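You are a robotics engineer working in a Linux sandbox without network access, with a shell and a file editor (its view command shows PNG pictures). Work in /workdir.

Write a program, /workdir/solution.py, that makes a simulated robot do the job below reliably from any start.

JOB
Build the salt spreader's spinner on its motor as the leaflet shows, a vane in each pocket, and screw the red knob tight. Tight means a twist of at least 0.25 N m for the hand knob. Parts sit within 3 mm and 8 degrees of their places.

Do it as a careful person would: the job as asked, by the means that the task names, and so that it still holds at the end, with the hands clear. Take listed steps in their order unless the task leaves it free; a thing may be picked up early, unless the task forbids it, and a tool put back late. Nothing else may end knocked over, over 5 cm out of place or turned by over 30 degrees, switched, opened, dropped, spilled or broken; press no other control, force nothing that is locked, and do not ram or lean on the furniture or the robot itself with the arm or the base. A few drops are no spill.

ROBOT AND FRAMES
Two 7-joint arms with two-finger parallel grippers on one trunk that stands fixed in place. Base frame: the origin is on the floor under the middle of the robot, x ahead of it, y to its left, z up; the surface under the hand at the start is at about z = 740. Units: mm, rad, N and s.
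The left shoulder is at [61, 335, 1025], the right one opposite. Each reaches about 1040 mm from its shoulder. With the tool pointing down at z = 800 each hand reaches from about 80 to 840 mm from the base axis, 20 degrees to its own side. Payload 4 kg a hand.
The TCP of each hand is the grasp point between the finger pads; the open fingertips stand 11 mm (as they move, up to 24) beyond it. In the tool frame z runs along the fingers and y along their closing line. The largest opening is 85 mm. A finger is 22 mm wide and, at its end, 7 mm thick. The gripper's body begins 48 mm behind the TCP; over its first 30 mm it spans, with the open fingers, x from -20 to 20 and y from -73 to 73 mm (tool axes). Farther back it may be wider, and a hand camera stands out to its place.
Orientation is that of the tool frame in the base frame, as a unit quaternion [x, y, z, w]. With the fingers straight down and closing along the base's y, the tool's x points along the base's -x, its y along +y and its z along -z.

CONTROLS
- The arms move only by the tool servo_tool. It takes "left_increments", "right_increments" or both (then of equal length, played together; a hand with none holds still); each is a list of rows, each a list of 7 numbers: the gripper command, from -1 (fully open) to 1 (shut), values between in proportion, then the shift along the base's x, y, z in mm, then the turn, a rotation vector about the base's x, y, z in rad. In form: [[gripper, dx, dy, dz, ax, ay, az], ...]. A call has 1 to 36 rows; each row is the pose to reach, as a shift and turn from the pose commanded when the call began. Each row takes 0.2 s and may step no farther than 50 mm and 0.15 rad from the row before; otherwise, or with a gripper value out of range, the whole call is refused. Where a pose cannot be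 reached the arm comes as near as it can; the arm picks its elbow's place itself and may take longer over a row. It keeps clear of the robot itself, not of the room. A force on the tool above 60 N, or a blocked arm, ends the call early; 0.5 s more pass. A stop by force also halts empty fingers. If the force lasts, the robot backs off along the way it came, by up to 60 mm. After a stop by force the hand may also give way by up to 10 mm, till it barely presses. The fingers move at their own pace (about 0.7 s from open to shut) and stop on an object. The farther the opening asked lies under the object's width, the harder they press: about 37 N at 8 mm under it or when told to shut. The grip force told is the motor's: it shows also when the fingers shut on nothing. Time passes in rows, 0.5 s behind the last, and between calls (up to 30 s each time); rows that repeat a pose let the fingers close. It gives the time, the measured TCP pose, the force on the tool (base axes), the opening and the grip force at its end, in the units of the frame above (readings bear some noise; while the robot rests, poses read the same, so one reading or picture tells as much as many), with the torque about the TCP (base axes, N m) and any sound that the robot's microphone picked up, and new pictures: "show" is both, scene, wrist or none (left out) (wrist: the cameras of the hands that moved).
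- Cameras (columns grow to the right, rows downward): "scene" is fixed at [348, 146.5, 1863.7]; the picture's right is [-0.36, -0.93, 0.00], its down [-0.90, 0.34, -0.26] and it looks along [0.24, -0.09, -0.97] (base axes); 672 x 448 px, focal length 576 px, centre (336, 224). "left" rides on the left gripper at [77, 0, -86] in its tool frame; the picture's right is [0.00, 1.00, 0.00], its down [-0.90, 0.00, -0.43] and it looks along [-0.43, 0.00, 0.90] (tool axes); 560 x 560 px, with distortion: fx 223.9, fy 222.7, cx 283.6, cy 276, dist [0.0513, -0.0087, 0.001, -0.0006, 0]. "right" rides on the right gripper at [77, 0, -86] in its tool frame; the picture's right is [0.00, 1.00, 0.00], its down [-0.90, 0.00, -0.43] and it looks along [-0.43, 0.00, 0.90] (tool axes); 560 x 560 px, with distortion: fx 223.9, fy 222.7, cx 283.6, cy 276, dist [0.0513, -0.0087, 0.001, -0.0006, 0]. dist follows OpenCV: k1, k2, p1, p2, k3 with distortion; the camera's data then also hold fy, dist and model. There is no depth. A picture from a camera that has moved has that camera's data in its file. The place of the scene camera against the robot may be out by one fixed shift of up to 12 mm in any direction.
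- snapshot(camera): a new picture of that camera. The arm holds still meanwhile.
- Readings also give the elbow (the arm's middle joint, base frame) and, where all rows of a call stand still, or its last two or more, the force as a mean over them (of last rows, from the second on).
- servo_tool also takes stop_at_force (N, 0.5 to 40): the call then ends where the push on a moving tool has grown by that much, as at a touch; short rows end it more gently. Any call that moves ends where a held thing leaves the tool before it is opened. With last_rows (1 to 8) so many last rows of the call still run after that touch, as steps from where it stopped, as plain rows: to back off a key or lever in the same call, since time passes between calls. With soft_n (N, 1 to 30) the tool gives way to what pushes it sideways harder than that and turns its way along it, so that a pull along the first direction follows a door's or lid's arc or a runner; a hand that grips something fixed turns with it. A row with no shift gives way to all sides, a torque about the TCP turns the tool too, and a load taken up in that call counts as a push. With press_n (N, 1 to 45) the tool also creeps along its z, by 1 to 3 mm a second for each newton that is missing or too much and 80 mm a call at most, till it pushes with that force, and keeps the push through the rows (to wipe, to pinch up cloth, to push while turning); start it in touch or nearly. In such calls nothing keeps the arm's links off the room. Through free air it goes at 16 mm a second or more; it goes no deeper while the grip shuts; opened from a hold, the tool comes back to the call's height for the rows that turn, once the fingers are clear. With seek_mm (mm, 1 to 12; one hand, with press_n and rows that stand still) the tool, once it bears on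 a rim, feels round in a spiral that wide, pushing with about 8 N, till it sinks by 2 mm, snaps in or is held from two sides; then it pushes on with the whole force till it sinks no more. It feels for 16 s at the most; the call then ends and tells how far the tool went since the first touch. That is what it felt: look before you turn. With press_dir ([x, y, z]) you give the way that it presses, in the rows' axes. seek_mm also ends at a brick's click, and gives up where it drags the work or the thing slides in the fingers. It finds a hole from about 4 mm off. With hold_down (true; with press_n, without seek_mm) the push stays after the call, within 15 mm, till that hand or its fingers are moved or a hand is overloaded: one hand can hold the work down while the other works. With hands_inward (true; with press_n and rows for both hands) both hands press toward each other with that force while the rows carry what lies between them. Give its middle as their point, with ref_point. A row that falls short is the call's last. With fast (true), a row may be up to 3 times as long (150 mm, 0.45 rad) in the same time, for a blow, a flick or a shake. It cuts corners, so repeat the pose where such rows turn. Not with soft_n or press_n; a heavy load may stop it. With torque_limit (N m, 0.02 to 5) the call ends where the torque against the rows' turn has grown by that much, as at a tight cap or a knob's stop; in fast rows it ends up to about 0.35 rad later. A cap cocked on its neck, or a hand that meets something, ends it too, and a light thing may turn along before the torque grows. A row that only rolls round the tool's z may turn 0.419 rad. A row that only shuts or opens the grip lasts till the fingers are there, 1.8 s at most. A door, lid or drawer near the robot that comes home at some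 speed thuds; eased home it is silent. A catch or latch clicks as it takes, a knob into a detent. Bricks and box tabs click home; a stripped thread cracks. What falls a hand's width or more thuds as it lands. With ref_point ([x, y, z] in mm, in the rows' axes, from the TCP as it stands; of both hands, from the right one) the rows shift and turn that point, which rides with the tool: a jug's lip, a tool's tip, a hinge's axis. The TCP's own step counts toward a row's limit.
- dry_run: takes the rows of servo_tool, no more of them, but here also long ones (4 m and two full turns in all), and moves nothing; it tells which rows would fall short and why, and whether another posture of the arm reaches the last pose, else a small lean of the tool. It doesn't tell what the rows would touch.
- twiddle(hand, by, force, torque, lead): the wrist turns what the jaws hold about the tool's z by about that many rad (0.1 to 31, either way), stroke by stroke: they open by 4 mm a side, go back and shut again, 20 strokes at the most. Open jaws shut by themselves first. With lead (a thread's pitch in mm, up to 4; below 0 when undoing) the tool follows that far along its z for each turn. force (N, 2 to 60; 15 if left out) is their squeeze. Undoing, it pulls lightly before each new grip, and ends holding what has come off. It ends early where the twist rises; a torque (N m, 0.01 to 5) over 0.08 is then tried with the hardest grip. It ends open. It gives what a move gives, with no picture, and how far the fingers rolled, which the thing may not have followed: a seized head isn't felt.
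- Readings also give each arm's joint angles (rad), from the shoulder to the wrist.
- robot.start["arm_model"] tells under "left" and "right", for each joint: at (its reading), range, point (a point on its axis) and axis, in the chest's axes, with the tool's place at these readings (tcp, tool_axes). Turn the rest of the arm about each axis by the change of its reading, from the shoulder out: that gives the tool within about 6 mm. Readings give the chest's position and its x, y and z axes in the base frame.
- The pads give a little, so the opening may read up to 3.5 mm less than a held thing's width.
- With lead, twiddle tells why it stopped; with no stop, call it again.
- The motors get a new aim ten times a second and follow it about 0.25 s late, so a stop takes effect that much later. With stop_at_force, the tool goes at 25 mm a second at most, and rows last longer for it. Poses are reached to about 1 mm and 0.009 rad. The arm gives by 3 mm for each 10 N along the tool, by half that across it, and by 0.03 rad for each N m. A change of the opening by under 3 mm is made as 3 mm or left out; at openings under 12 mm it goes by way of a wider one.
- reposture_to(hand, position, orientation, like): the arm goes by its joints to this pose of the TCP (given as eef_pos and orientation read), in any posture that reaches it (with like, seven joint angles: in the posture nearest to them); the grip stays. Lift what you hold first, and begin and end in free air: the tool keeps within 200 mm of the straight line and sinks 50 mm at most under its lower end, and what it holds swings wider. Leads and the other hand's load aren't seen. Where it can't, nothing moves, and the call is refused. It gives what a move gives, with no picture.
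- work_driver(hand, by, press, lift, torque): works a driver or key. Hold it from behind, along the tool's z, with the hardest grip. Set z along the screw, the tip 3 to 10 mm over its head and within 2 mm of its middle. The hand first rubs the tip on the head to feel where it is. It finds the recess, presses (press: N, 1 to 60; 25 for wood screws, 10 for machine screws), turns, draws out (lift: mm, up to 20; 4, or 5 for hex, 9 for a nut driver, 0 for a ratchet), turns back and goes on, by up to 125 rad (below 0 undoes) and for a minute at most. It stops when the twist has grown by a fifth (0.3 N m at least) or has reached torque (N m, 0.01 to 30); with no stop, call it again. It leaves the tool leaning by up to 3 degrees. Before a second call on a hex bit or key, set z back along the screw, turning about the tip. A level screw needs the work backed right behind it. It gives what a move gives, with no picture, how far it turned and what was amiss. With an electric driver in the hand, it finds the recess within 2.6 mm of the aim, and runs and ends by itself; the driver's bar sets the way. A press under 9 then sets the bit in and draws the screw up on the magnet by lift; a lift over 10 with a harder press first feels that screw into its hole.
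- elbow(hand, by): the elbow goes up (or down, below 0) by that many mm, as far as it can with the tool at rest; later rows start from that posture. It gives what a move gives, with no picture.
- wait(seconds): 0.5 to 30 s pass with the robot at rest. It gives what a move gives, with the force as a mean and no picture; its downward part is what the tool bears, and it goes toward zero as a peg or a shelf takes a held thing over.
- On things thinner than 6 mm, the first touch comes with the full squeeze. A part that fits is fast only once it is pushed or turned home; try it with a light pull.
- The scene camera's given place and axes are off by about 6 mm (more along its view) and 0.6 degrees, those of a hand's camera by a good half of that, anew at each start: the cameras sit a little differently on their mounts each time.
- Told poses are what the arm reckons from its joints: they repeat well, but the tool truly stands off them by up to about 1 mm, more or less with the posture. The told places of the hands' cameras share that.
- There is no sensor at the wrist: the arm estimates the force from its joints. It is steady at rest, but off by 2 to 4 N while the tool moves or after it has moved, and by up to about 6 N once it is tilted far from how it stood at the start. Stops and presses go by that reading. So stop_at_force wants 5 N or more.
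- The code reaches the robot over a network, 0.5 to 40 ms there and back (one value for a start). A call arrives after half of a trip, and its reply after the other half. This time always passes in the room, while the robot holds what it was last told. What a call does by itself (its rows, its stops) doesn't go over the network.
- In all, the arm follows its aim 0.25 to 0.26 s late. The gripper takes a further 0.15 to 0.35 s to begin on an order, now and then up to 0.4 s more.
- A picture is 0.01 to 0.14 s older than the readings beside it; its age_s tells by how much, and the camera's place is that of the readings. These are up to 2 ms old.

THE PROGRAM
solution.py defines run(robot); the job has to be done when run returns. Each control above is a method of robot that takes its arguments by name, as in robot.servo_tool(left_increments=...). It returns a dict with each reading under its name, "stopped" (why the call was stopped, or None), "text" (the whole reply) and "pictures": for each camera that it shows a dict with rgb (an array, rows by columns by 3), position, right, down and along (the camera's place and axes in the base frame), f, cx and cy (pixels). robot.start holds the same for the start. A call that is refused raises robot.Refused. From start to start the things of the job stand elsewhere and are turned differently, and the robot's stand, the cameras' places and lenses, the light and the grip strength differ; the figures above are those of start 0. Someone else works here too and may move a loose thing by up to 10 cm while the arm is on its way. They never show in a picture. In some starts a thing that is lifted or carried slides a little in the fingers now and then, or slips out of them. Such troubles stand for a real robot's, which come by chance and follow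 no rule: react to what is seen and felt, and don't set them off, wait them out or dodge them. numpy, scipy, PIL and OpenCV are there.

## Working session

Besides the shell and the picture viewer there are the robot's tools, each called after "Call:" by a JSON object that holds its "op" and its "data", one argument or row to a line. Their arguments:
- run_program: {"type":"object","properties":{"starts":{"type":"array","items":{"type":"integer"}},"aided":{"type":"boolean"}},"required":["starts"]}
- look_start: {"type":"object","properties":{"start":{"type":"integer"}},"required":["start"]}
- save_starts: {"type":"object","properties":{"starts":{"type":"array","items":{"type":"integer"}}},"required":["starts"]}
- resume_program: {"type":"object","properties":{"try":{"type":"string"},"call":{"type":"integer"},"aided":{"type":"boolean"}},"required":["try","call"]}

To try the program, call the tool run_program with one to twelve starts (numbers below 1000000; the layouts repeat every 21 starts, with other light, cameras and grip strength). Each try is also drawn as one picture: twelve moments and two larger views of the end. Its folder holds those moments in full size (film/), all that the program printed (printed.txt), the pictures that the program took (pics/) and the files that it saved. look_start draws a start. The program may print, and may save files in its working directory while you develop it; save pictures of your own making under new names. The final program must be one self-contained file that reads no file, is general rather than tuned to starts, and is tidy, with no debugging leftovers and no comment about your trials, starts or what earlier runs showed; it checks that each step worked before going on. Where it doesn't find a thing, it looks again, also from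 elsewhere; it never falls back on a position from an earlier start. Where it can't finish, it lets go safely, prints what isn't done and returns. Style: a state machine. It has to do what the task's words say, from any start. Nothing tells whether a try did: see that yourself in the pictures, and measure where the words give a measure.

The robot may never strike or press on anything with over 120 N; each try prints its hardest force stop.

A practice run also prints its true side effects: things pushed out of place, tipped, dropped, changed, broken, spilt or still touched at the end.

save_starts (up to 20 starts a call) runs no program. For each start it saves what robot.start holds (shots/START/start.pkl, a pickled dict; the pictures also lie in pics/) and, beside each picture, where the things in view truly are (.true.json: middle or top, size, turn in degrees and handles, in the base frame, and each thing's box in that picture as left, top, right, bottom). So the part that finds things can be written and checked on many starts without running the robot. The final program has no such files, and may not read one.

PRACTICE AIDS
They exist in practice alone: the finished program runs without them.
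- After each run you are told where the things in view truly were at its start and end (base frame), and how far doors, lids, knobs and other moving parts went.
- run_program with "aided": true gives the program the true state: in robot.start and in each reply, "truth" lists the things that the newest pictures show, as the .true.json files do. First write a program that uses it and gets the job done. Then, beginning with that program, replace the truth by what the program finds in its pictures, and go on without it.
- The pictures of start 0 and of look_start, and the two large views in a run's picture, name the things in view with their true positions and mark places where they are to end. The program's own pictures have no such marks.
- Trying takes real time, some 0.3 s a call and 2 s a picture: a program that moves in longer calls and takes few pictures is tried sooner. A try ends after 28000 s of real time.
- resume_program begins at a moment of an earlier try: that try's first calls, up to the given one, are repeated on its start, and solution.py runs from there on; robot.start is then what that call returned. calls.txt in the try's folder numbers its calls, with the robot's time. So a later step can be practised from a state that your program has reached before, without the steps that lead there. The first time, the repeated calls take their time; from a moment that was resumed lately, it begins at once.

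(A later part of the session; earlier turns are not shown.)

```bash
cd /workdir && ls && wc -l src/*.py && cat mk.sh && cat src/a_geometry.py
```

```text
dev
mk.sh
pics
runs
shots
solution.py
src
src_013
start0
  304 src/a_geometry.py
  318 src/b_vision.py
  156 src/c_finding.py
  142 src/c_search.py
  189 src/d_hand.py
  352 src/e_planning.py
  497 src/f_job.py
 1958 total
#!/bin/bash
cd /workdir; if [ "$1" = final ]; then cat src/[a-y]_*.py > solution.py; else cat src/[a-y]_*.py dev/rec.py "$@" > solution.py; fi; python -c "import ast;ast.parse(open('/workdir/solution.py').read())"
"""Builds the salt spreader's spinner on its motor and screws the hand knob tight.

Order of the leaflet: shaft seal, drive hub, disc, four vanes, clamp cone, agitator,
thrust washer, hand knob. Things are found by fitting their outlines to the hand cameras'
pictures. Units are mm, rad and N.
"""
import enum
import itertools

import cv2
import numpy as np
from scipy import ndimage
from scipy.spatial.transform import Rotation

PI = np.pi
UP = np.array([0.0, 0.0, 1.0])
TABLE_Z = 740.0


# ---------------------------------------------------------------- geometry

def rot(vector):
    return Rotation.from_rotvec(vector).as_matrix()


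def rot_z(angle):
    return rot(UP * angle)


def rot_vector(matrix):
    return Rotation.from_matrix(matrix).as_rotvec()


def wrap(angle, period=2 * PI):
    return (angle + period / 2) % period - period / 2


def unit(v):
    return v / np.maximum(np.linalg.norm(v, axis=-1, keepdims=True), 1e-9)


def lattice(*axes):
    return np.stack(np.meshgrid(*axes, indexing="ij"), -1).reshape(-1, len(axes))


def flat_distance(a, b):
    return float(np.hypot(a[0] - b[0], a[1] - b[1]))


class Pose:
    """A rigid placement: axes R (as columns) and origin t."""

    def __init__(self, t=(0, 0, 0), R=None):
        self.t = np.array(t, float)
        self.R = np.eye(3) if R is None else np.array(R, float)

    def __matmul__(self, other):
        return Pose(self.t + self.R @ other.t, self.R @ other.R)

    def inverse(self):
        return Pose(-self.R.T @ self.t, self.R.T)

    def out(self, points):
        return np.asarray(points) @ self.R.T + self.t

    def into(self, points):
        return (np.asarray(points) - self.t) @ self.R

    def shifted(self, by):
        return Pose(self.t + by, self.R)

    @property
    def yaw(self):
        return float(np.arctan2(self.R[1, 0], self.R[0, 0]))

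    @property
    def tilt(self):
        return float(np.arccos(np.clip(self.R[2, 2], -1, 1)))


def upright(x, y, z, yaw=0.0):
    return Pose((x, y, z), rot_z(yaw))


def tool_axes(heading, lean):
    """Fingers down, the camera's side toward heading, the fingers leaning that way by lean."""
    return rot_z(heading) @ rot([0, -lean, 0]) @ np.diag([1.0, -1.0, -1.0])


# ---------------------------------------------------------------- shapes

def drum(radius, z0, z1, top_radius=None):
    """Signed distance of an upright cylinder or truncated cone."""
    slope = 0.0 if top_radius is None else (top_radius - radius) / (z1 - z0)

    def distance(p):
        side = (np.hypot(p[..., 0], p[..., 1]) - radius - slope * (p[..., 2] - z0)) / np.hypot(1, slope)
        return combine(side, np.abs(p[..., 2] - (z0 + z1) / 2) - (z1 - z0) / 2)
    return distance


def block(half_x, half_y, z0, z1, x=0.0):
    """Signed distance of a box."""
    def distance(p):
        side = combine(np.abs(p[..., 0] - x) - half_x, np.abs(p[..., 1]) - half_y)
        return combine(side, np.abs(p[..., 2] - (z0 + z1) / 2) - (z1 - z0) / 2)
    return distance


def combine(a, b):
    return np.minimum(np.maximum(a, b), 0) + np.hypot(np.maximum(a, 0), np.maximum(b, 0))


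def ring(radius, z, lobes=0.0):
    """Edge samples (point and tangent) of a level circle, with six lobes if asked."""
    count = int(np.clip(2 * PI * radius / 2.2, 10, 120))
    angle = (np.arange(count) + 0.5) * 2 * PI / count

    def at(a):
        r = radius + lobes * np.cos(6 * a)
        return np.c_[r * np.cos(a), r * np.sin(a), np.full(count, z)]
    return np.c_[at(angle), unit(at(angle + 1e-3) - at(angle))]


def line(a, b, spacing=2.2):
    a, b = np.array(a, float), np.array(b, float)
    count = max(int(np.linalg.norm(b - a) / spacing) - 1, 1)
    share = (np.arange(count) + 1) / (count + 1)
    return np.c_[a + share[:, None] * (b - a), np.tile(unit(b - a), (count, 1))]


def frame(half_x, half_y, z, x=0.0, spacing=2.2):
    corners = [(x + sx * half_x, sy * half_y, z) for sx, sy in ((1, 1), (-1, 1), (-1, -1), (1, -1))]
    return np.vstack([line(corners[i - 1], corners[i], spacing) for i in range(4)])


def square_hole(z):
    return frame(7.25, 7.25, z, spacing=1.6)


def posts(half_x, half_y, z0, z1, spacing=2.2):
    return np.vstack([line((sx * half_x, sy * half_y, z0), (sx * half_x, sy * half_y, z1), spacing)
                      for sx in (-1, 1) for sy in (-1, 1)])


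def four_times(edges):
    return np.vstack([np.c_[edges[:, :3] @ R.T, edges[:, 3:] @ R.T]
                      for R in (rot_z(i * PI / 2) for i in range(4))])


class Shape:
    """A thing's solid form and the edges by which it is seen. Its origin is the middle of its foot."""

    def __init__(self, solids, edges, radius, height, holes=(), flanks=(), period=None, under=(), two_faced=False):
        self.solids, self.holes, self.flanks = solids, holes, flanks
        self.edges = np.vstack(edges)
        self.all_edges = np.vstack([*edges, *under])    # with those that only show when it has fallen over
        self.radius, self.height = radius, height
        self.period = period        # the turn after which it looks the same; None if round
        self.two_faced = two_faced  # whether it is the same upside down
        across = np.linspace(-radius, radius, 19)
        grid = lattice(across, across, np.linspace(0.15, 0.8, 3) * height)
        self.core = grid[self.inside(grid, 1.0)]
        self.grain = max(2.5, radius / 30)
        across = np.arange(-np.ceil(radius / self.grain), radius / self.grain + 1) * self.grain
        grid = lattice(across, across, np.arange(1, height, self.grain))
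        self.filling = grid[self.inside(grid)]

    def distance(self, points):
        return np.min([solid(points) for solid in self.solids], axis=0)

    def inside(self, points, depth=0.15):
        within = self.distance(points) < -depth
        for hole in self.holes:
            within &= hole(points) > depth
        return within

    def hit(self, points, directions):
        """Whether rays that leave these points pass through the thing."""
        far = np.hypot(2 * self.radius, self.height)
        steps = 0.6 + far * np.linspace(0, 1, 36) ** 2
        return self.inside(points[:, None] + directions[:, None] * steps[None, :, None]).any(axis=1)

    def seen_from(self, eye, fallen):
        """The edge samples that show from there, and which of them lie on the outline."""
        edges = [self.all_edges if fallen else self.edges]
        bearing = np.arctan2(eye[1], eye[0])
        for r0, z0, r1, z1 in self.flanks if fallen or not self.two_faced else ():
            share = (r0 + (r1 - r0) * (eye[2] - z0) / (z1 - z0)) / max(np.hypot(eye[0], eye[1]), 1e-6)
            if abs(share) < 1:
                for a in (bearing + np.arccos(share), bearing - np.arccos(share)):
                    c, s = np.cos(a), np.sin(a)
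                    edges.append(line((r0 * c, r0 * s, z0), (r1 * c, r1 * s, z1), 3.0))
        edges = np.vstack(edges)
        toward = unit(eye - edges[:, :3])
        shown = ~self.hit(edges[:, :3], toward)
        return edges[shown], ~self.hit(edges[shown, :3], -toward[shown])


def on_card(across, up):
    """A point of the leaflet's face, which leans back by 30 degrees."""
    return np.array([0.5 * up, across, 0.866 * up])


def card_stand(points):
    """Signed distance of the leaflet with the room behind it."""
    x, y, z = np.moveaxis(points, -1, 0)
    return combine(np.maximum.reduce([0.5 * z - 0.866 * x, x - 193, z - 265]), np.abs(y) - 210)


def card_edges():
    """The leaflet's border, the lines between its drawings and the round drawing of the spinner from above."""
    rules = [((-210, up), (210, up)) for up in (0, 96, 185)] + [((y, 0), (y, 200)) for y in (-210, 210)]
    rules += [((-51, 8), (-51, 96)), ((101, 8), (101, 185)), ((0, 96), (0, 185)), ((-101, 96), (-101, 185))]
    circle = [ROUND_DRAWING + 31 * on_card(np.cos(a), np.sin(a)) for a in np.linspace(0, 2 * PI, 41)]
    return [line(on_card(*a), on_card(*b), 9.0) for a, b in rules] + list(map(line, circle, circle[1:]))


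ROUND_DRAWING = on_card(-126.5, 43)
SHAFT_TOP, STUD_TOP = 143.0, 158.0
DISC_FACE, POCKET_DEPTH, POCKET_MIDDLE = 9.0, 6.0, 55.9

SHAPES = {
    "seal": Shape([drum(21, 0, 10)], [ring(21, 10), ring(21, 0), ring(10.7, 10), ring(10.7, 0)],
                  21, 10, holes=[drum(10.7, -1, 11)], flanks=[(21, 0, 21, 10)], two_faced=True),
    "washer": Shape([drum(17, 0, 8)], [ring(17, 8), ring(10.5, 8)], 17, 8, holes=[drum(10.5, -1, 9)],
                    flanks=[(17, 0, 17, 8)], under=[ring(17, 0), ring(10.5, 0)], two_faced=True),
    "hub": Shape([drum(26, 0, 20)], [ring(26, 20), square_hole(20)], 26, 20, holes=[block(7.25, 7.25, -1, 21)],
                 flanks=[(26, 0, 26, 20)], period=PI / 2, under=[ring(26, 0), square_hole(0)], two_faced=True),
    "agitator": Shape([drum(16, 0, 18), block(29.5, 2.0, 7, 11), block(2.0, 29.5, 7, 11)],
                      [ring(16, 18), square_hole(18), ring(16, 0), square_hole(0),
                       *(four_times(line((16, y, 9), (29.5, y, 9))) for y in (-2.5, 2.5))],
                      29.5, 18, holes=[block(7.25, 7.25, -1, 19)], flanks=[(16, 0, 16, 18)], period=PI / 2,
                      two_faced=True),
    "cone": Shape([drum(29, 0, 15.5), drum(29, 15.5, 34, 16)],
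                  [ring(29, 0), ring(29, 15.5), ring(16, 34), ring(10.3, 34)], 29, 34, holes=[drum(10.3, -1, 35)],
                  flanks=[(29, 0, 29, 15.5), (29, 15.5, 16, 34)], under=[ring(10.3, 0)]),
    "vane": Shape([block(34.5, 6.8, 0, 4), block(23.7, 5.7, 0, 28)],
                  [frame(34.5, 6.8, 0), frame(34.5, 6.8, 4), frame(23.7, 5.7, 28), posts(23.7, 5.7, 4, 28)],
                  35, 28, period=PI),
    "knob": Shape([drum(14.4, 0, 19), drum(18.8, 18, 28), drum(18.8, 28, 31, 16.1)],
                  [ring(14.4, 0), ring(19.8, 18, 0.95), ring(19.8, 28, 0.95), ring(17.1, 31, 0.95)],
                  21, 31, flanks=[(14.4, 0, 14.4, 18)], period=PI / 3),
    "disc": Shape([drum(99.5, 0, DISC_FACE), drum(17.8, 0, 24)],
                  [ring(99.5, DISC_FACE), ring(99.5, 0), ring(17.8, 24), frame(7.35, 7.35, 24),
                   four_times(frame(35, 7.5, DISC_FACE, POCKET_MIDDLE, 3.5))],
                  99.5, 24, holes=[block(7.35, 7.35, -1, 25)], period=PI / 2),
    "motor": Shape([block(49.5, 59.6, 0, 4), drum(40.8, 0, 35.5), drum(40.8, 35.5, 42, 20), drum(20, 0, 45),
                    block(7, 7, 0, 138), drum(4, 0, STUD_TOP), block(45, 20, 6, 50, x=75)],
                   [frame(49.5, 59.6, 4, spacing=4), ring(40.8, 4), ring(40.8, 35.5),
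                    posts(7, 7, 45, 137, 4), frame(7, 7, 138, spacing=1.6)],
                   120, STUD_TOP, flanks=[(40.8, 4, 40.8, 35.5)], period=2 * PI),
    "leaflet": Shape([card_stand], card_edges(), 285, 265, period=2 * PI),
}


# ---------------------------------------------------------------- the hand's form

PAD_HALF, PAD_LENGTH, PAD_THICK = 11.0, 37.5, 7.0


def fingertip(gap):
    """How far the fingertips stand beyond the TCP; they swing on links as they close."""
    return 11.0 + 55.5 * (np.sqrt(1 - ((gap / 2 - 5.5) / 57) ** 2) - 0.76)


def pad_edges(gap):
    """The edges of both open finger pads as the hand's own camera sees them, in the tool frame."""
    tip, near, far = fingertip(gap) - 3.25, 10.0, -9.1
    edges = []
    for side in (-1, 1):
        inner, outer = side * (gap / 2 - 0.7), side * (gap / 2 + 7.5)
        edges += [line((near, inner + side, tip), (near, outer, tip), 1.0),
                  line((near, inner, tip), (far, inner, tip)),
                  line((far, inner, tip), (far, inner, tip - 30)),
                  line((near, outer, tip), (near, outer, tip - 33)),
                  line((near, inner + 1.5 * side, tip - 34.6), (near, outer, tip - 34.6), 1.4)]
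    return np.vstack(edges)


def in_hand_body(points, gap, margin=0.0):
    """Whether points in the tool frame lie in the fingers, their links or the gripper's body."""
    x, y = np.abs(points[..., 0]) - margin, np.abs(points[..., 1]) - gap / 2
    back = fingertip(gap) - points[..., 2] + margin
    pads = (x < PAD_HALF) & (y > -margin) & (y < PAD_THICK + margin) & (back > 0)
    stems = (x < 8) & (y > 0) & (y < 14 + margin) & (back > 5)
    links = (x < 20) & (back > 37) & (y > -margin - 0.8 * (back - 37) * gap / 85) & (y < 60)
    body = (x < 38) & (points[..., 2] < -78 + margin) | (x < 20) & (points[..., 2] < -48 + margin)
    return pads | stems | links | body & (y < 75)


def hand_balls(gap):
    """Balls (x, y, z, radius) in the tool frame that together cover the hand and the wrist."""
    tip, half = fingertip(gap), gap / 2
    finger = [(x, half + y, tip - back, 0) for x in (-11, -4, 4, 11) for y in (0, PAD_THICK) for back in (0, 7, 15, 24, 34)]
    finger += [(0, half + 7, tip - back, 7) for back in (14, 22, 30)]
    for x in (-11, 11):
        finger += [(x, half + y, tip - back, 8) for y, back in ((9, 44), (17, 47), (24, 52))]
        finger += [(x, half + 24 + share * (36 - half), tip - 52 - share * (tip + 28), 8) for share in (0.33, 0.67, 1)]
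        finger += [(x, half + 7 + share * (6 - half), tip - 44 - share * (tip + 33), 8) for share in (0.33, 0.67)]
    body = [(0, y, -76, 20) for y in (-20, 0, 20)] + [(0, 0, z, 40) for z in (-110, -140)]
    body += [(0, 0, z, 48) for z in (-180, -225, -270, -310)]
    cameras = [(82, y, -98, 19) for y in (-8, 8)] + [(55, 0, -118, 14)] + [(55, y, -165, 24) for y in (-28, 0, 28)]
    return np.array(finger + [(x, -y, z, r) for x, y, z, r in finger] + body + cameras, float)
```

```bash
cd /workdir && cat src/b_vision.py
```

```text
# ---------------------------------------------------------------- pictures

CAMERA = Pose((76.75, 0, -86.13), np.array([[0, 1, 0], [-0.9028, 0, -0.43], [-0.43, 0, 0.9028]]).T)


class View:
    """One picture of a hand's camera, with the tool's pose and the fingers' gap beside it."""

    def __init__(self, picture, tcp, gap, mount):
        self.rgb = picture["rgb"]
        self.image = cv2.GaussianBlur(self.rgb.astype(np.float32), (0, 0), 0.7)
        axes = np.array([picture["right"], picture["down"], picture["along"]]).T
        self.tool = Pose(tcp, Rotation.from_matrix(axes @ CAMERA.R.T).as_matrix())
        self.told = self.tool @ CAMERA
        self.focal = np.array([picture["f"], picture.get("fy", picture["f"])])
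        self.centre = np.array([picture["cx"], picture["cy"]])
        self.lens = np.array(picture.get("dist", np.zeros(5)), float)
        self.gap = gap
        self.camera = self.told
        self.set_mount(mount)
        self._tensor = None
        pixels = self.image[::4, ::4].reshape(-1, 3)
        plain = (pixels.max(axis=1) < 1.45 * pixels.min(axis=1)) & (pixels.min(axis=1) > 65)
        self.white = np.median(pixels[plain], axis=0) if plain.sum() > 100 else np.full(3, 150.0)

    def set_mount(self, mount):
        """Corrects the told camera by a shift and a turn in its own axes."""
        self.camera = self.told @ Pose(mount[:3], rot(mount[3:]))

    def project(self, points):
        q = self.camera.into(points)
        depth = np.maximum(q[..., 2], 1.0)
        x, y = np.clip(q[..., 0] / depth, -1.6, 1.6), np.clip(q[..., 1] / depth, -1.6, 1.6)
        k1, k2, p1, p2, k3 = self.lens
        r = x * x + y * y
        gain = 1 + r * (k1 + r * (k2 + r * k3))
        return self.centre + self.focal * np.stack([x * gain + 2 * p1 * x * y + p2 * (r + 2 * x * x),
                                                    y * gain + 2 * p2 * x * y + p1 * (r + 2 * y * y)], -1)

    def rays(self, pixels):
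        matrix = np.array([[self.focal[0], 0, self.centre[0]], [0, self.focal[1], self.centre[1]], [0, 0, 1]])
        flat = cv2.undistortPoints(np.asarray(pixels, float).reshape(-1, 1, 2), matrix, self.lens)[:, 0]
        return np.c_[flat, np.ones(len(flat))] @ self.camera.R.T

    def on_level(self, pixels, z):
        """Where the rays through these pixels come down to that height."""
        rays = self.rays(pixels)
        return self.camera.t + rays * ((z - self.camera.t[2]) / np.minimum(rays[:, 2], -1e-3))[:, None]

    def jacobian(self, points):
        """Pixels per mm of each point's shift, as (point, base axis, picture axis)."""
        here = self.project(points)
        return np.stack([self.project(points + 0.01 * axis) - here for axis in np.eye(3)], 1) / 0.01

    def colours(self, pixels):
        grid = np.asarray(pixels, np.float32).reshape(-1, pixels.shape[-2], 2)
        values = cv2.remap(self.image, grid[..., 0], grid[..., 1], cv2.INTER_CUBIC, borderMode=cv2.BORDER_REPLICATE)
        return values.reshape(*pixels.shape[:-1], 3)

    def framed(self, points, border=6):
        pixels = self.project(points)
        return ((pixels > border) & (pixels < np.array(self.rgb.shape[1::-1]) - border)).all(axis=-1)

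    def behind_hand(self, points):
        share = np.linspace(0, 0.85, 70)[None, :, None]
        eye, ends = self.tool.into(self.camera.t), self.tool.into(points)
        ends = eye + unit(ends - eye) * np.minimum(np.linalg.norm(ends - eye, axis=1), 150)[:, None]
        return in_hand_body(ends[:, None] * (1 - share) + eye * share, self.gap, 1.5).any(axis=1)

    def edge_strength(self, pixels, normals):
        """How much more the colour changes across than along the given edge directions."""
        if self._tensor is None:
            gx = cv2.Sobel(self.image, cv2.CV_32F, 1, 0) / 8
            gy = cv2.Sobel(self.image, cv2.CV_32F, 0, 1) / 8
            self._tensor = cv2.GaussianBlur(np.dstack([(gx * gx).sum(2), (gx * gy).sum(2), (gy * gy).sum(2)]),
                                            (0, 0), 0.6)
        grid = pixels.astype(np.float32).reshape(-1, pixels.shape[-2], 2)
        s = cv2.remap(self._tensor, grid[..., 0], grid[..., 1], cv2.INTER_LINEAR).reshape(*pixels.shape[:-1], 3)
        a, b = normals[..., 0], normals[..., 1]
        across = np.maximum(s[..., 0] * a * a + 2 * s[..., 1] * a * b + s[..., 2] * b * b, 0)
        along = np.maximum(s[..., 0] + s[..., 2] - across, 0)
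        return np.maximum(np.sqrt(across) - 1.5 * np.sqrt(along), 0)

    def nearest_edges(self, pixels, normals, reach):
        """For each pixel, the offset along its normal to the likeliest edge, and that edge's contrast."""
        offsets = np.arange(-reach - 1, reach + 1.01, 0.25)
        tangents = normals[:, ::-1] * [1, -1]
        across = pixels[:, None] + normals[:, None] * offsets[None, :, None]
        profile = np.mean([self.colours(across + k * tangents[:, None]) for k in (-1, 0, 1)], axis=0)
        slope = np.linalg.norm(profile[:, 4:] - profile[:, :-4], axis=2)
        offsets = offsets[3:-3]
        before, peak, after = slope[:, :-2], slope[:, 1:-1], slope[:, 2:]
        merit = np.where((peak >= after) & (peak > before), peak * np.exp(-0.85 * (offsets / reach) ** 2), 0)
        row, best = np.arange(len(pixels)), merit.argmax(axis=1)
        a, b, c = before[row, best], peak[row, best], after[row, best]
        found = merit[row, best] > 0
        fine = 0.125 * (a - c) / np.minimum(a - 2 * b + c, -1e-6)
        return np.where(found, offsets[best] + fine, reach), np.where(found, b, 0)


class Thing:
    """A shape at a pose."""

    def __init__(self, kind, pose):
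        self.kind, self.pose, self.shape = kind, pose, SHAPES[kind]
        self.score = 0.0            # the share of its edges that its last picture showed
        self.seen_from = np.inf     # how far away the camera was then
        self.doubted = False        # whether a later picture missed it

    @property
    def middle(self):
        return self.pose.out([0, 0, self.shape.height / 2])

    @property
    def on_table(self):
        """Whether it stands upright on the table."""
        return self.pose.tilt < 0.01 and abs(self.pose.t[2] - TABLE_Z) < 1.5


class Outline:
    """Edge samples of a thing (in its own frame) that a view can show."""

    def __init__(self, view, edges):
        self.view, self.edges = view, edges

    @classmethod
    def of(cls, view, thing, others=()):
        edges, outer = thing.shape.seen_from(thing.pose.into(view.camera.t), thing.pose.tilt > 0.3)
        points = thing.pose.out(edges[:, :3])
        keep = view.framed(points) & ~view.behind_hand(points)
        toward = unit(view.camera.t - points)
        for other in others:
            if other is not thing:
                keep &= ~hides(other, points, toward)
        # An inner edge that runs close beside another one can't be told from it.
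        pixels, normals = cls(view, edges).drawn(thing.pose)
        apart = pixels[None] - pixels[:, None]
        across = np.abs(np.einsum("ijk,ik->ij", apart, normals))
        close = (np.linalg.norm(apart, axis=2) < 2.0 + 1.1 * view.focal[0] / np.linalg.norm(view.camera.t - thing.pose.t))
        beside = close & (across > 0.35) & (np.abs(normals @ normals.T) > 0.9)
        beside &= np.linalg.norm(edges[None, :, :3] - edges[:, None, :3], axis=2) > 2.6
        keep &= outer | ~beside.any(axis=1)
        keep &= np.abs((toward * (edges[:, 3:] @ thing.pose.R.T)).sum(axis=1)) < 0.97
        return cls(view, edges[keep])

    def drawn(self, pose):
        points = pose.out(self.edges[:, :3])
        pixels = self.view.project(points)
        tangents = unit(self.view.project(points + 0.05 * self.edges[:, 3:] @ pose.R.T) - pixels)
        return pixels, tangents[:, ::-1] * [1, -1]

    def measure(self, pose, reach):
        """Offsets to the picture's edges, their weights, and how a shift and turn of the thing changes them."""
        pixels, normals = self.drawn(pose)
        points = pose.out(self.edges[:, :3])
        offsets, contrast = self.view.nearest_edges(pixels, normals, reach)
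        weights = np.clip((contrast - 2.5) / 12, 0, 1)
        slope = np.einsum("ijk,ik->ij", self.view.jacobian(points), normals)
        return offsets, weights, slope, points

    def support(self, pose):
        """The share of the samples at which the picture has an edge."""
        if len(self.edges) < 8:
            return 0.0
        pixels, normals = self.drawn(pose)
        offsets, contrast = self.view.nearest_edges(pixels, normals, 2.0)
        aligned = self.view.edge_strength(pixels + normals * offsets[:, None], normals) > 0.8
        return float(np.mean((np.abs(offsets) < 1.0) & (contrast > 3.0) & aligned))


def hides(thing, points, toward):
    """Whether the thing stands on the rays that leave the points."""
    middle = thing.middle
    bound = np.hypot(thing.shape.radius, thing.shape.height / 2)
    along = ((middle - points) * toward).sum(axis=1)
    near = (np.linalg.norm(points + along[:, None] * toward - middle, axis=1) < bound) & (along > -bound)
    hidden = np.zeros(len(points), bool)
    if near.any():
        steps = np.maximum(along[near, None] + np.arange(-bound, bound, 2.0)[None], 2.0)
        samples = points[near, None] + toward[near, None] * steps[..., None]
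        hidden[near] = thing.shape.inside(thing.pose.into(samples), 0.1).any(axis=1)
    return hidden


EDGE_NOISE = 0.5        # pixels
ON_TABLE = np.array([30, 30, 1.0, 1e-4, 1e-4, 1.0])


def robust(offsets, weights, reach):
    return weights / (1 + (offsets / max(reach / 3, 0.45)) ** 2) / EDGE_NOISE ** 2


def refine(views, thing, spread, others=(), reaches=(3, 2, 2, 1.5, 1.5), axes=np.eye(3)):
    """Moves the thing onto the pictures' edges. spread is how far it may shift and turn in the given axes."""
    total = np.zeros(6)
    outlines = []
    for index, reach in enumerate(reaches):
        if index % 3 == 0:
            outlines = [Outline.of(view, thing, others) for view in views]
            outlines = [outline for outline in outlines if len(outline.edges) >= 12]
        if not outlines:
            thing.score = 0.0
            return thing
        measured = zip(*(outline.measure(thing.pose, reach) for outline in outlines))
        offsets, weights, slope, points = map(np.concatenate, measured)
        middle = thing.middle
        J = np.c_[slope @ axes, np.cross(points - middle, slope) @ axes]
        if thing.shape.period is None:
            J[:, 3:] -= np.outer(J[:, 3:] @ axes.T @ thing.pose.R[:, 2], axes.T @ thing.pose.R[:, 2])
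        step = np.zeros(6)
        for _ in range(3):
            w = robust(offsets - J @ step, weights, reach)
            step = np.linalg.solve(J.T @ (J * w[:, None]) + np.diag(spread ** -2.0),
                                   J.T @ (w * offsets) - total / spread ** 2)
        total += step
        turn = rot(axes @ step[3:])
        thing.pose = Pose(middle + axes @ step[:3] + turn @ (thing.pose.t - middle), turn @ thing.pose.R)
    thing.score = np.mean([outline.support(thing.pose) for outline in outlines])
    return thing


def sweep(outline, pose, span, stride=1.0):
    """The best merit, and the pose that has it, when the outline slides on its level by up to span mm."""
    view = outline.view
    pixels, normals = outline.drawn(pose)
    rates = view.jacobian(pose.out(outline.edges[:, :3]))[:, :2]
    step = max(stride / np.median(np.linalg.norm(rates, axis=2).max(axis=1)), span / 16)
    grid = np.arange(-np.ceil(span / step), np.ceil(span / step) + 1) * step
    shifts = np.array(list(itertools.product(grid, grid)))
    strength = view.edge_strength(pixels[None] + np.einsum("sa,nap->snp", shifts, rates), normals[None])
    merit = (strength / (strength + 4.0)).mean(axis=1)
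    return merit.max(), pose.shifted([*shifts[merit.argmax()], 0])


def place_roughly(view, thing, span, yaws=(0.0,), others=()):
    """Slides the thing by up to span mm, and turns it by one of the yaws, to where its edges fit best."""
    fits = [(0.0, thing.pose)]
    for yaw in yaws:
        trial = Thing(thing.kind, Pose(thing.pose.t, rot_z(yaw) @ thing.pose.R))
        outline = Outline.of(view, trial, others)
        if len(outline.edges) >= 12:
            fits.append(sweep(outline, trial.pose, span))
    thing.pose = max(fits, key=lambda fit: fit[0])[1]
    return thing


MOUNT_SPREAD = np.array([4, 4, 7, 0.007, 0.007, 0.007])
ARM_SPREAD = np.array([0.35, 0.35, 0.35, 0.0008, 0.0008, 0.0008])


def calibrate(mount, views, sightings=(), reaches=(3, 2, 2, 1.5, 1.5)):
    """Fits the camera's mount to its own finger pads and to things seen from several sides.

    sightings are (view, thing) pairs; the things' poses are refined as well.
    """
    things = list({id(thing): thing for _, thing in sightings}.values())
    first_thing = 6 + 6 * len(views)
    spread = np.concatenate([MOUNT_SPREAD] + [ARM_SPREAD] * len(views) + [ON_TABLE] * len(things))
    x = np.concatenate([mount, np.zeros(len(spread) - 6)])
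    starts = [thing.pose for thing in things]

    def posed(thing, view):
        i, j = things.index(thing), 6 + 6 * views.index(view)
        d = x[first_thing + 6 * i:][:6]
        pose = Pose(starts[i].t + d[:3], rot(d[3:]) @ starts[i].R)
        arm_error = rot(x[j + 3:j + 6])
        return pose, Pose(view.tool.t + x[j:j + 3] + arm_error @ (pose.t - view.tool.t), arm_error @ pose.R)

    for reach in reaches:
        rows, offsets, weights = [], [], []
        for view, thing in [(view, None) for view in views] + list(sightings):
            view.set_mount(x[:6])
            if thing is None:
                pose, outline = view.tool, Outline(view, pad_edges(view.gap))
            else:
                thing.pose, pose = posed(thing, view)
                outline = Outline.of(view, thing, things)
            if len(outline.edges) < 12:
                continue
            offset, weight, slope, points = outline.measure(pose, reach)
            J = np.zeros((len(offset), len(x)))
            J[:, :3] = -slope @ view.told.R
            J[:, 3:6] = -np.cross(points - view.camera.t, slope) @ view.told.R
            if thing is None:
                weight = weight / len(views)
            else:
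                i, j = first_thing + 6 * things.index(thing), 6 + 6 * views.index(view)
                J[:, j:j + 6] = np.c_[slope, np.cross(points - view.tool.t, slope)]
                J[:, i:i + 6] = np.c_[slope, np.cross(points - pose.t, slope)]
                weight = weight * min(1.0, 60 / len(offset))
            rows.append(J), offsets.append(offset), weights.append(weight)
        J, offsets, weights = np.vstack(rows), np.concatenate(offsets), np.concatenate(weights)
        step = np.zeros(len(x))
        for _ in range(3):
            w = robust(offsets - J @ step, weights, reach)
            step = np.linalg.solve(J.T @ (J * w[:, None]) + np.diag(spread ** -2.0),
                                   J.T @ (w * offsets) - x / spread ** 2)
        x += step
    for view in views:
        view.set_mount(x[:6])
    for view, thing in sightings:
        thing.pose = posed(thing, view)[0]
    return x[:6]


def mount_from_pads(view):
    """A first estimate of the camera's mount, from where the finger pads show."""
    outline = Outline(view, pad_edges(view.gap))
    view.set_mount(np.zeros(6))
    pixels, normals = outline.drawn(view.tool)
    rates = np.einsum("nap,ab->nbp", view.jacobian(view.tool.out(outline.edges[:, :3])), -view.told.R)
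    shifts = np.array(list(itertools.product(np.arange(-9, 9.1, 0.75), np.arange(-9, 9.1, 0.75),
                                             np.arange(-15, 15.1, 1.5))))
    strength = view.edge_strength(pixels[None] + np.einsum("sa,nap->snp", shifts, rates), normals[None])
    best = shifts[(strength / (strength + 10.0)).mean(axis=1).argmax()]
    return calibrate(np.r_[best, 0, 0, 0], [view])
```

```bash
cd /workdir && cat src/c_finding.py src/c_search.py
```

```text
# ---------------------------------------------------------------- finding things

BENCH_X, BENCH_Y, CELL = (280.0, 1000.0), (-620.0, 620.0), 2.0

# The height and the radii of the circles by which each round thing is noticed.
CIRCLES = {"motor": (35.5, 40.8), "disc": (9, 99.5), "hub": (20, 26, 8), "seal": (10, 21, 10.7), "knob": (28, 19.8),
           "cone": (15, 28), "washer": (8, 17, 10.5), "agitator": (18, 16, 8)}


def has_colour(kind, colours):
    """Which of these colours, given as shares of the table's, can belong to that kind of thing."""
    red, green, blue = np.moveaxis(colours, -1, 0)
    bright = colours.max(axis=-1)
    grey = bright < 1.3 * colours.min(axis=-1) + 0.05
    return {"vane": grey & (bright < 0.5),
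            "motor": grey & (bright < 0.75),
            "agitator": grey & (bright > 0.25),
            "washer": grey & (bright > 0.55),
            "hub": grey & (bright > 0.45),
            "cone": blue > 1.35 * green + 0.03,
            "seal": (red > 1.5 * green + 0.03) & (green < 1.6 * blue + 0.03),
            "knob": (red > 1.6 * green + 0.03) & (green < 1.6 * blue + 0.03),
            "disc": (red > 1.3 * green + 0.03) & (green > 1.5 * blue)}[kind]


def shown_share(view, thing, others):
    """The share of the thing that nothing hides in this view."""
    points = thing.pose.out(thing.shape.core[::1 + len(thing.shape.core) // 80])
    shown = view.framed(points) & ~view.behind_hand(points)
    for other in others:
        if other is not thing:
            shown &= ~hides(other, points, unit(view.camera.t - points))
    return shown.mean(), points[shown]


def believable(view, thing, others=(), least_shown=0.6, leeway=0.0):
    """Whether both the edges and the colour in the picture bear out the fitted thing."""
    share, points = shown_share(view, thing, others)
    if share < least_shown or thing.score + leeway < (0.58 if thing.kind in ("vane", "agitator") else 0.7):
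        return False
    if thing.kind in ("seal", "knob") and thing.on_table:
        middle = view.colours(view.project(thing.pose.out([[0, 0, 0.7 * thing.shape.height]])))[0]
        if has_colour("seal", middle / view.white) != (thing.kind == "knob"):
            return False
    return has_colour(thing.kind, view.colours(view.project(points)) / view.white).mean() > 0.6


def circle_seeds(view, kind, level, count=4):
    """The places on this level at which the picture, seen in plan, best shows the thing's circle."""
    height, radius = CIRCLES[kind][:2]
    xs, ys = np.arange(*BENCH_X, CELL), np.arange(*BENCH_Y, CELL)
    points = np.dstack([*np.meshgrid(xs, ys), np.full((len(ys), len(xs)), level + height)])
    plan = view.colours(view.project(points))
    gx, gy = cv2.Sobel(plan, cv2.CV_32F, 1, 0) / 8, cv2.Sobel(plan, cv2.CV_32F, 0, 1) / 8
    doubled = np.dstack([(gx * gx - gy * gy).sum(2), (2 * gx * gy).sum(2)])
    doubled *= (view.framed(points) / ((gx * gx + gy * gy).sum(2) + 30.0))[..., None]
    reach = int(radius / CELL) + 3
    dx, dy = np.meshgrid(*[np.arange(-reach, reach + 1) * CELL] * 2)

    def band(middle):
        weights = np.exp(-0.5 * ((np.hypot(dx, dy) - middle) / 1.3) ** 2)
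        return weights / weights.sum()

    bands, angle = np.mean([band(r) for r in CIRCLES[kind][1:]], axis=0), 2 * np.arctan2(dy, dx)
    merit = sum(cv2.filter2D(doubled[..., i], -1, bands * wave(angle)) for i, wave in enumerate((np.cos, np.sin)))
    merit *= cv2.filter2D(has_colour(kind, plan / view.white).astype(np.float32), -1, band(radius - 4)) > 0.55
    peaks = np.argwhere((merit > 0.3) & (merit == cv2.dilate(merit, np.ones((11, 11)))))
    peaks = sorted(peaks, key=lambda peak: -merit[tuple(peak)])[:count]
    return [(xs[column], ys[row]) for row, column in peaks]


def patches(view, kind, height, areas):
    """The middle and the long direction, at that height, of each patch with the thing's colour."""
    mask = has_colour(kind, view.image / view.white).astype(np.uint8)
    count, labels, stats, _ = cv2.connectedComponentsWithStats(cv2.morphologyEx(mask, cv2.MORPH_OPEN, np.ones((2, 2))))
    for label in range(1, count):
        if not 25 < stats[label, cv2.CC_STAT_AREA] < 20000:
            continue
        points = view.on_level(np.argwhere(labels == label)[:, ::-1], height)
        if not on_bench(points.mean(axis=0)):
            continue
        spreads, axes = np.linalg.eigh(np.cov(points[:, :2].T))
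        if areas[0] < 12 * np.sqrt(abs(spreads.prod())) < areas[1]:
            yield points.mean(axis=0), np.arctan2(axes[1, 1], axes[0, 1])


def on_bench(point):
    return BENCH_X[0] < point[0] < BENCH_X[1] and BENCH_Y[0] < point[1] < BENCH_Y[1]


def find(view, kind, others=(), level=TABLE_Z):
    """The upright things of that kind that the picture shows on this level, apart from the known others."""
    shape = SHAPES[kind]
    if kind == "vane":
        seeds = [(*middle[:2], yaw + np.linspace(-0.36, 0.36, 7), 9)
                 for middle, yaw in patches(view, kind, level + 14, (400, 4500))]
    else:
        yaws = np.arange(0, shape.period, 0.09 if kind == "disc" else 0.17) if shape.period else [0.0]
        seeds = [(x, y, yaws, 3) for x, y in circle_seeds(view, kind, level, 1 if kind in ("disc", "motor") else 4)]
    found = []
    for x, y, yaws, span in seeds:
        thing = Thing(kind, upright(x, y, level))
        if not any(overlaps(thing, other) for other in (*others, *found)):
            refine([view], place_roughly(view, thing, span, yaws, others), ON_TABLE, others)
            if believable(view, thing, others) and (kind != "motor" or face_motor(view, thing)):
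                thing.pose.t[2] = level
                found.append(thing)
    return found


def overlaps(thing, other):
    middle = thing.pose.out([[0, 0, thing.shape.height / 2]])
    return other.shape.distance(other.pose.into(middle))[0] < 4


def face_motor(view, motor):
    """Turns the motor so that its can lies where the picture shows one. False if it shows none."""
    can = np.c_[np.linspace(60, 110, 12), np.zeros(12), np.full(12, 35.0)]
    poses = [Pose(motor.pose.t, rot_z(turn) @ motor.pose.R) for turn in (0, PI)]
    dark = [has_colour("vane", view.colours(view.project(pose.out(can))) / view.white).mean() for pose in poses]
    motor.pose = poses[int(np.argmax(dark))]
    return max(dark) > 0.7 > min(dark)


def find_leaflet(view):
    """The leaflet, noticed by its round drawing of the spinner, or None."""
    found = []
    for middle, _ in patches(view, "disc", TABLE_Z + ROUND_DRAWING[2], (150, 9000)):
        best = (0.0, None)
        for yaw in np.arange(-0.5, 0.51, 0.04):
            pose = Pose(middle - rot_z(yaw) @ ROUND_DRAWING, rot_z(yaw))
            best = max(best, sweep(Outline(view, SHAPES["leaflet"].edges), pose, 24, 1.5), key=lambda fit: fit[0])
        found.append(best)
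    merit, pose = max(found, key=lambda fit: fit[0], default=(0.0, None))
    if pose is None:
        return None
    leaflet = refine([view], Thing("leaflet", pose), ON_TABLE, reaches=(4, 3, 3, 2, 2))
    return leaflet if leaflet.score > 0.73 else None


def sight_on_seat(views, part, seat, others):
    """Measures a part that was let go at its seat, where it may also have caught higher up."""
    level = rot_z(seat.yaw)
    start = Pose(seat.t, rot_z(seat.yaw if part.kind != "knob" else part.pose.yaw))
    if part.kind == "vane":
        spread = np.array([2, 1, 3, 0.01, 0.08, 0.02])
        guesses = [start @ Pose((0, 0, z), rot([0, tip, 0])) for z, tip in ((0, 0), (3, 0.09), (3, -0.09), (6, 0))]
    else:
        spread = np.array([1, 1, 4, 0.02, 0.02, 0.05])
        turns = np.arange(0, PI / 3, 0.17) if part.kind == "knob" else [0]
        guesses = [start @ upright(0, 0, z, turn) for z in (0, 5, part.pose.t[2] - seat.t[2]) for turn in turns]
    fits = [refine(views, Thing(part.kind, guess), spread, others, axes=level) for guess in guesses]
    best = max(fits, key=lambda fit: fit.score)
    part.pose, part.score = best.pose, best.score


# ---------------------------------------------------------------- searching for a fallen part

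GREYS = ("motor", "vane", "hub", "agitator", "washer")
ANYHOW = np.array([6, 6, 6, 0.3, 0.3, 0.3])


class Clue:
    """What one picture says of the points at which a lost part may be: 1 for, -1 against, 0 if it can't tell."""

    def __init__(self, view, kind, known):
        self.view = view
        colours = view.image / view.white
        like = colours.max(axis=2) < 0.45 if kind == "vane" else has_colour(kind, colours)
        if kind in GREYS:
            around = cv2.medianBlur(view.rgb, 71).astype(np.float32)
            like &= np.abs(view.image - around).max(axis=2) > (0.2 if kind == "vane" else 0.05) * around.max(axis=2)
        self.votes = np.where(like, 1, -1).astype(np.int8)
        self.disc, self.disc_top = np.zeros_like(like), -np.inf
        for thing in known:
            covered = self.covered(thing)
            if thing.kind == "disc":
                self.disc, self.disc_top = covered, thing.pose.t[2] + DISC_FACE - POCKET_DEPTH
            else:
                alike = thing.kind == "leaflet" or (thing.kind in GREYS) == (kind in GREYS)
                self.votes[covered & (alike | ~like)] = 0
        rows, columns = like.shape
        pixels = lattice(np.arange(4, rows, 8), np.arange(4, columns, 8))[:, ::-1]
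        hand = view.behind_hand(view.camera.t + 200 * view.rays(pixels)).reshape(rows // 8, -1).astype(np.uint8)
        self.votes[cv2.resize(cv2.dilate(hand, np.ones((3, 3))), (columns, rows)) > 0] = 0

    def covered(self, thing):
        """The pixels that a known thing takes up, with a rim round them."""
        view, mask = self.view, np.zeros(self.votes.shape, np.uint8)
        points = thing.pose.out(thing.shape.filling)
        points = points[view.framed(points, 0)]
        if len(points):
            mask[tuple(view.project(points).astype(int).T[::-1])] = 1
            size = 2.4 * thing.shape.grain * view.focal[0] / np.linalg.norm(points - view.camera.t, axis=1).min()
            mask = cv2.dilate(mask, np.ones((2 * int(size / 2) + 3,) * 2))
        return mask > 0

    def at(self, points):
        pixels = self.view.project(points)
        inside = ((pixels > 0) & (pixels < self.votes.shape[::-1])).all(axis=1)
        index = tuple((pixels * inside[:, None]).astype(int).T[::-1])
        return self.votes[index] * (inside & ~(self.disc[index] & (points[:, 2] < self.disc_top)))


def verdict(clues, points):
    """How much the pictures together speak for each point: near 1 only if several do and none is against."""
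    votes = np.array([clue.at(points) for clue in clues])
    for_it, against = (votes > 0).sum(axis=0), (votes < 0).sum(axis=0)
    return (for_it - 2.0 * against) / (for_it + 2.0 * against + 1)


def traces(clues, kind, known, count=3):
    """The likeliest places of the lost part, anywhere on the bench or on the spinner."""
    axes = np.arange(250, BENCH_X[1], 5.0), np.arange(*BENCH_Y, 5.0), TABLE_Z + np.arange(5, 190, 5.0)
    cells = lattice(*axes)
    motor = next(thing for thing in known if thing.kind == "motor")
    possible = (cells[:, 2] < TABLE_Z + 55) | (np.hypot(*(cells - motor.pose.t)[:, :2].T) < 125)
    likely = np.zeros(len(cells), np.float32)
    likely[possible] = np.maximum(verdict(clues, cells[possible]) - 0.5, 0)
    for thing in known:
        likely[likely > 0] *= thing.shape.distance(thing.pose.into(cells[likely > 0])) > 0
    reach = SHAPES[kind].radius
    likely = ndimage.gaussian_filter(likely.reshape([len(axis) for axis in axes]), reach / 10, mode="constant").ravel()
    places = []
    while len(places) < count and likely.max() > 1e-3:
        places.append(cells[likely.argmax()])
        print("   trace", places[-1], likely.max())
        likely[np.linalg.norm(cells - places[-1], axis=1) < 2.2 * reach] = 0
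    return places


def attitudes(shape):
    """Axes for all the ways in which the shape can lie, about a third of a radian apart."""
    spins = np.arange(0, shape.period - 0.1, PI / 10) if shape.period else [0.0]
    for tilt in np.arange(0, 6 if shape.two_faced else 11) * PI / 10:
        for bearing in np.linspace(0, 2 * PI, max(round(20 * np.sin(tilt)), 1), endpoint=False):
            yield from (rot_z(bearing) @ rot([0, tilt, 0]) @ rot_z(spin) for spin in spins)


def rough_poses(clues, kind, place, count=20):
    """Poses near the place, well apart, in which the part best fills the room that the pictures leave for it."""
    shape = SHAPES[kind]
    step, span = shape.radius / 10, np.arange(-24, 25)
    room = verdict(clues, place + step * lattice(span, span, span)).reshape((len(span),) * 3)
    body = shape.filling[::1 + len(shape.filling) // 90] - UP * shape.height / 2
    shifts = lattice(*[np.arange(-8, 9, 2)] * 3)
    strides = np.array([len(span) ** 2, len(span), 1])
    fits = []
    for axes in attitudes(shape):
        cells = (np.rint(body @ axes.T / step).astype(int) + 24) @ strides
        merits = room.ravel()[(shifts @ strides)[:, None] + cells].mean(axis=1)
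        fits.append((merits.max(), Pose(place + step * shifts[merits.argmax()] - axes[:, 2] * shape.height / 2, axes)))
    poses = []
    for _, pose in sorted(fits, key=lambda fit: -fit[0]):
        telling = 0 if kind == "vane" else 2
        if len(poses) < count and all(pose.R[:, 2] @ other.R[:, 2] < 0.9 or abs(pose.R[:, telling] @ other.R[:, telling]) < 0.9 for other in poses):
            poses.append(pose)
    return poses


def sweep_in_space(views, thing, span, known):
    """Shifts the thing by up to span mm in any direction, to where its edges best fit all the pictures."""
    shifts = lattice(*[np.linspace(-span, span, 2 * int(min(span / 1.5, 10)) + 1)] * 3)
    merits = np.zeros(len(shifts))
    for view in views:
        outline = Outline.of(view, thing, known)
        outline.edges = outline.edges[::1 + len(outline.edges) // 50]
        if len(outline.edges) >= 12:
            pixels, normals = outline.drawn(thing.pose)
            rates = view.jacobian(thing.pose.out(outline.edges[:, :3]))
            strength = view.edge_strength(pixels + np.tensordot(shifts, rates, (1, 1)), normals[None])
            merits += (strength / (strength + 4.0)).mean(axis=1)
    thing.pose = thing.pose.shifted(shifts[merits.argmax()])
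    return merits.max()


def find_anyhow(clues, kind, place, known):
    """The part near that place, in whatever way it lies, or None."""
    shape, views = SHAPES[kind], [clue.view for clue in clues]
    fallen = [Thing(kind, pose) for pose in rough_poses(clues, kind, place)]
    standing = [Thing(kind, upright(*place - UP * shape.height / 2, yaw))
                for yaw in np.arange(0, shape.period or 0.1, 0.2)]
    trials = sorted(fallen, key=lambda thing: -sweep_in_space(views, thing, 0.2 * shape.radius, known))[:8]
    trials += sorted(standing, key=lambda thing: -sweep_in_space(views, thing, 18, known))[:2]

    def merit(thing):
        refine(views, thing, ANYHOW, known, (6, 4, 3, 3, 2, 2, 1.5, 1.5))
        if shape.two_faced and thing.pose.tilt > PI / 2:
            thing.pose = thing.pose @ Pose(UP * shape.height, rot([PI, 0, 0]))
        body = thing.pose.out(shape.filling)
        thing.sunk = max(TABLE_Z - body[:, 2].min(), *(-other.shape.distance(other.pose.into(body)).min() for other in known))
        thing.fill = verdict(clues, body).mean()
        return thing.score + 0.3 * thing.fill

    trials.sort(key=lambda thing: -merit(thing))
    return trials
```

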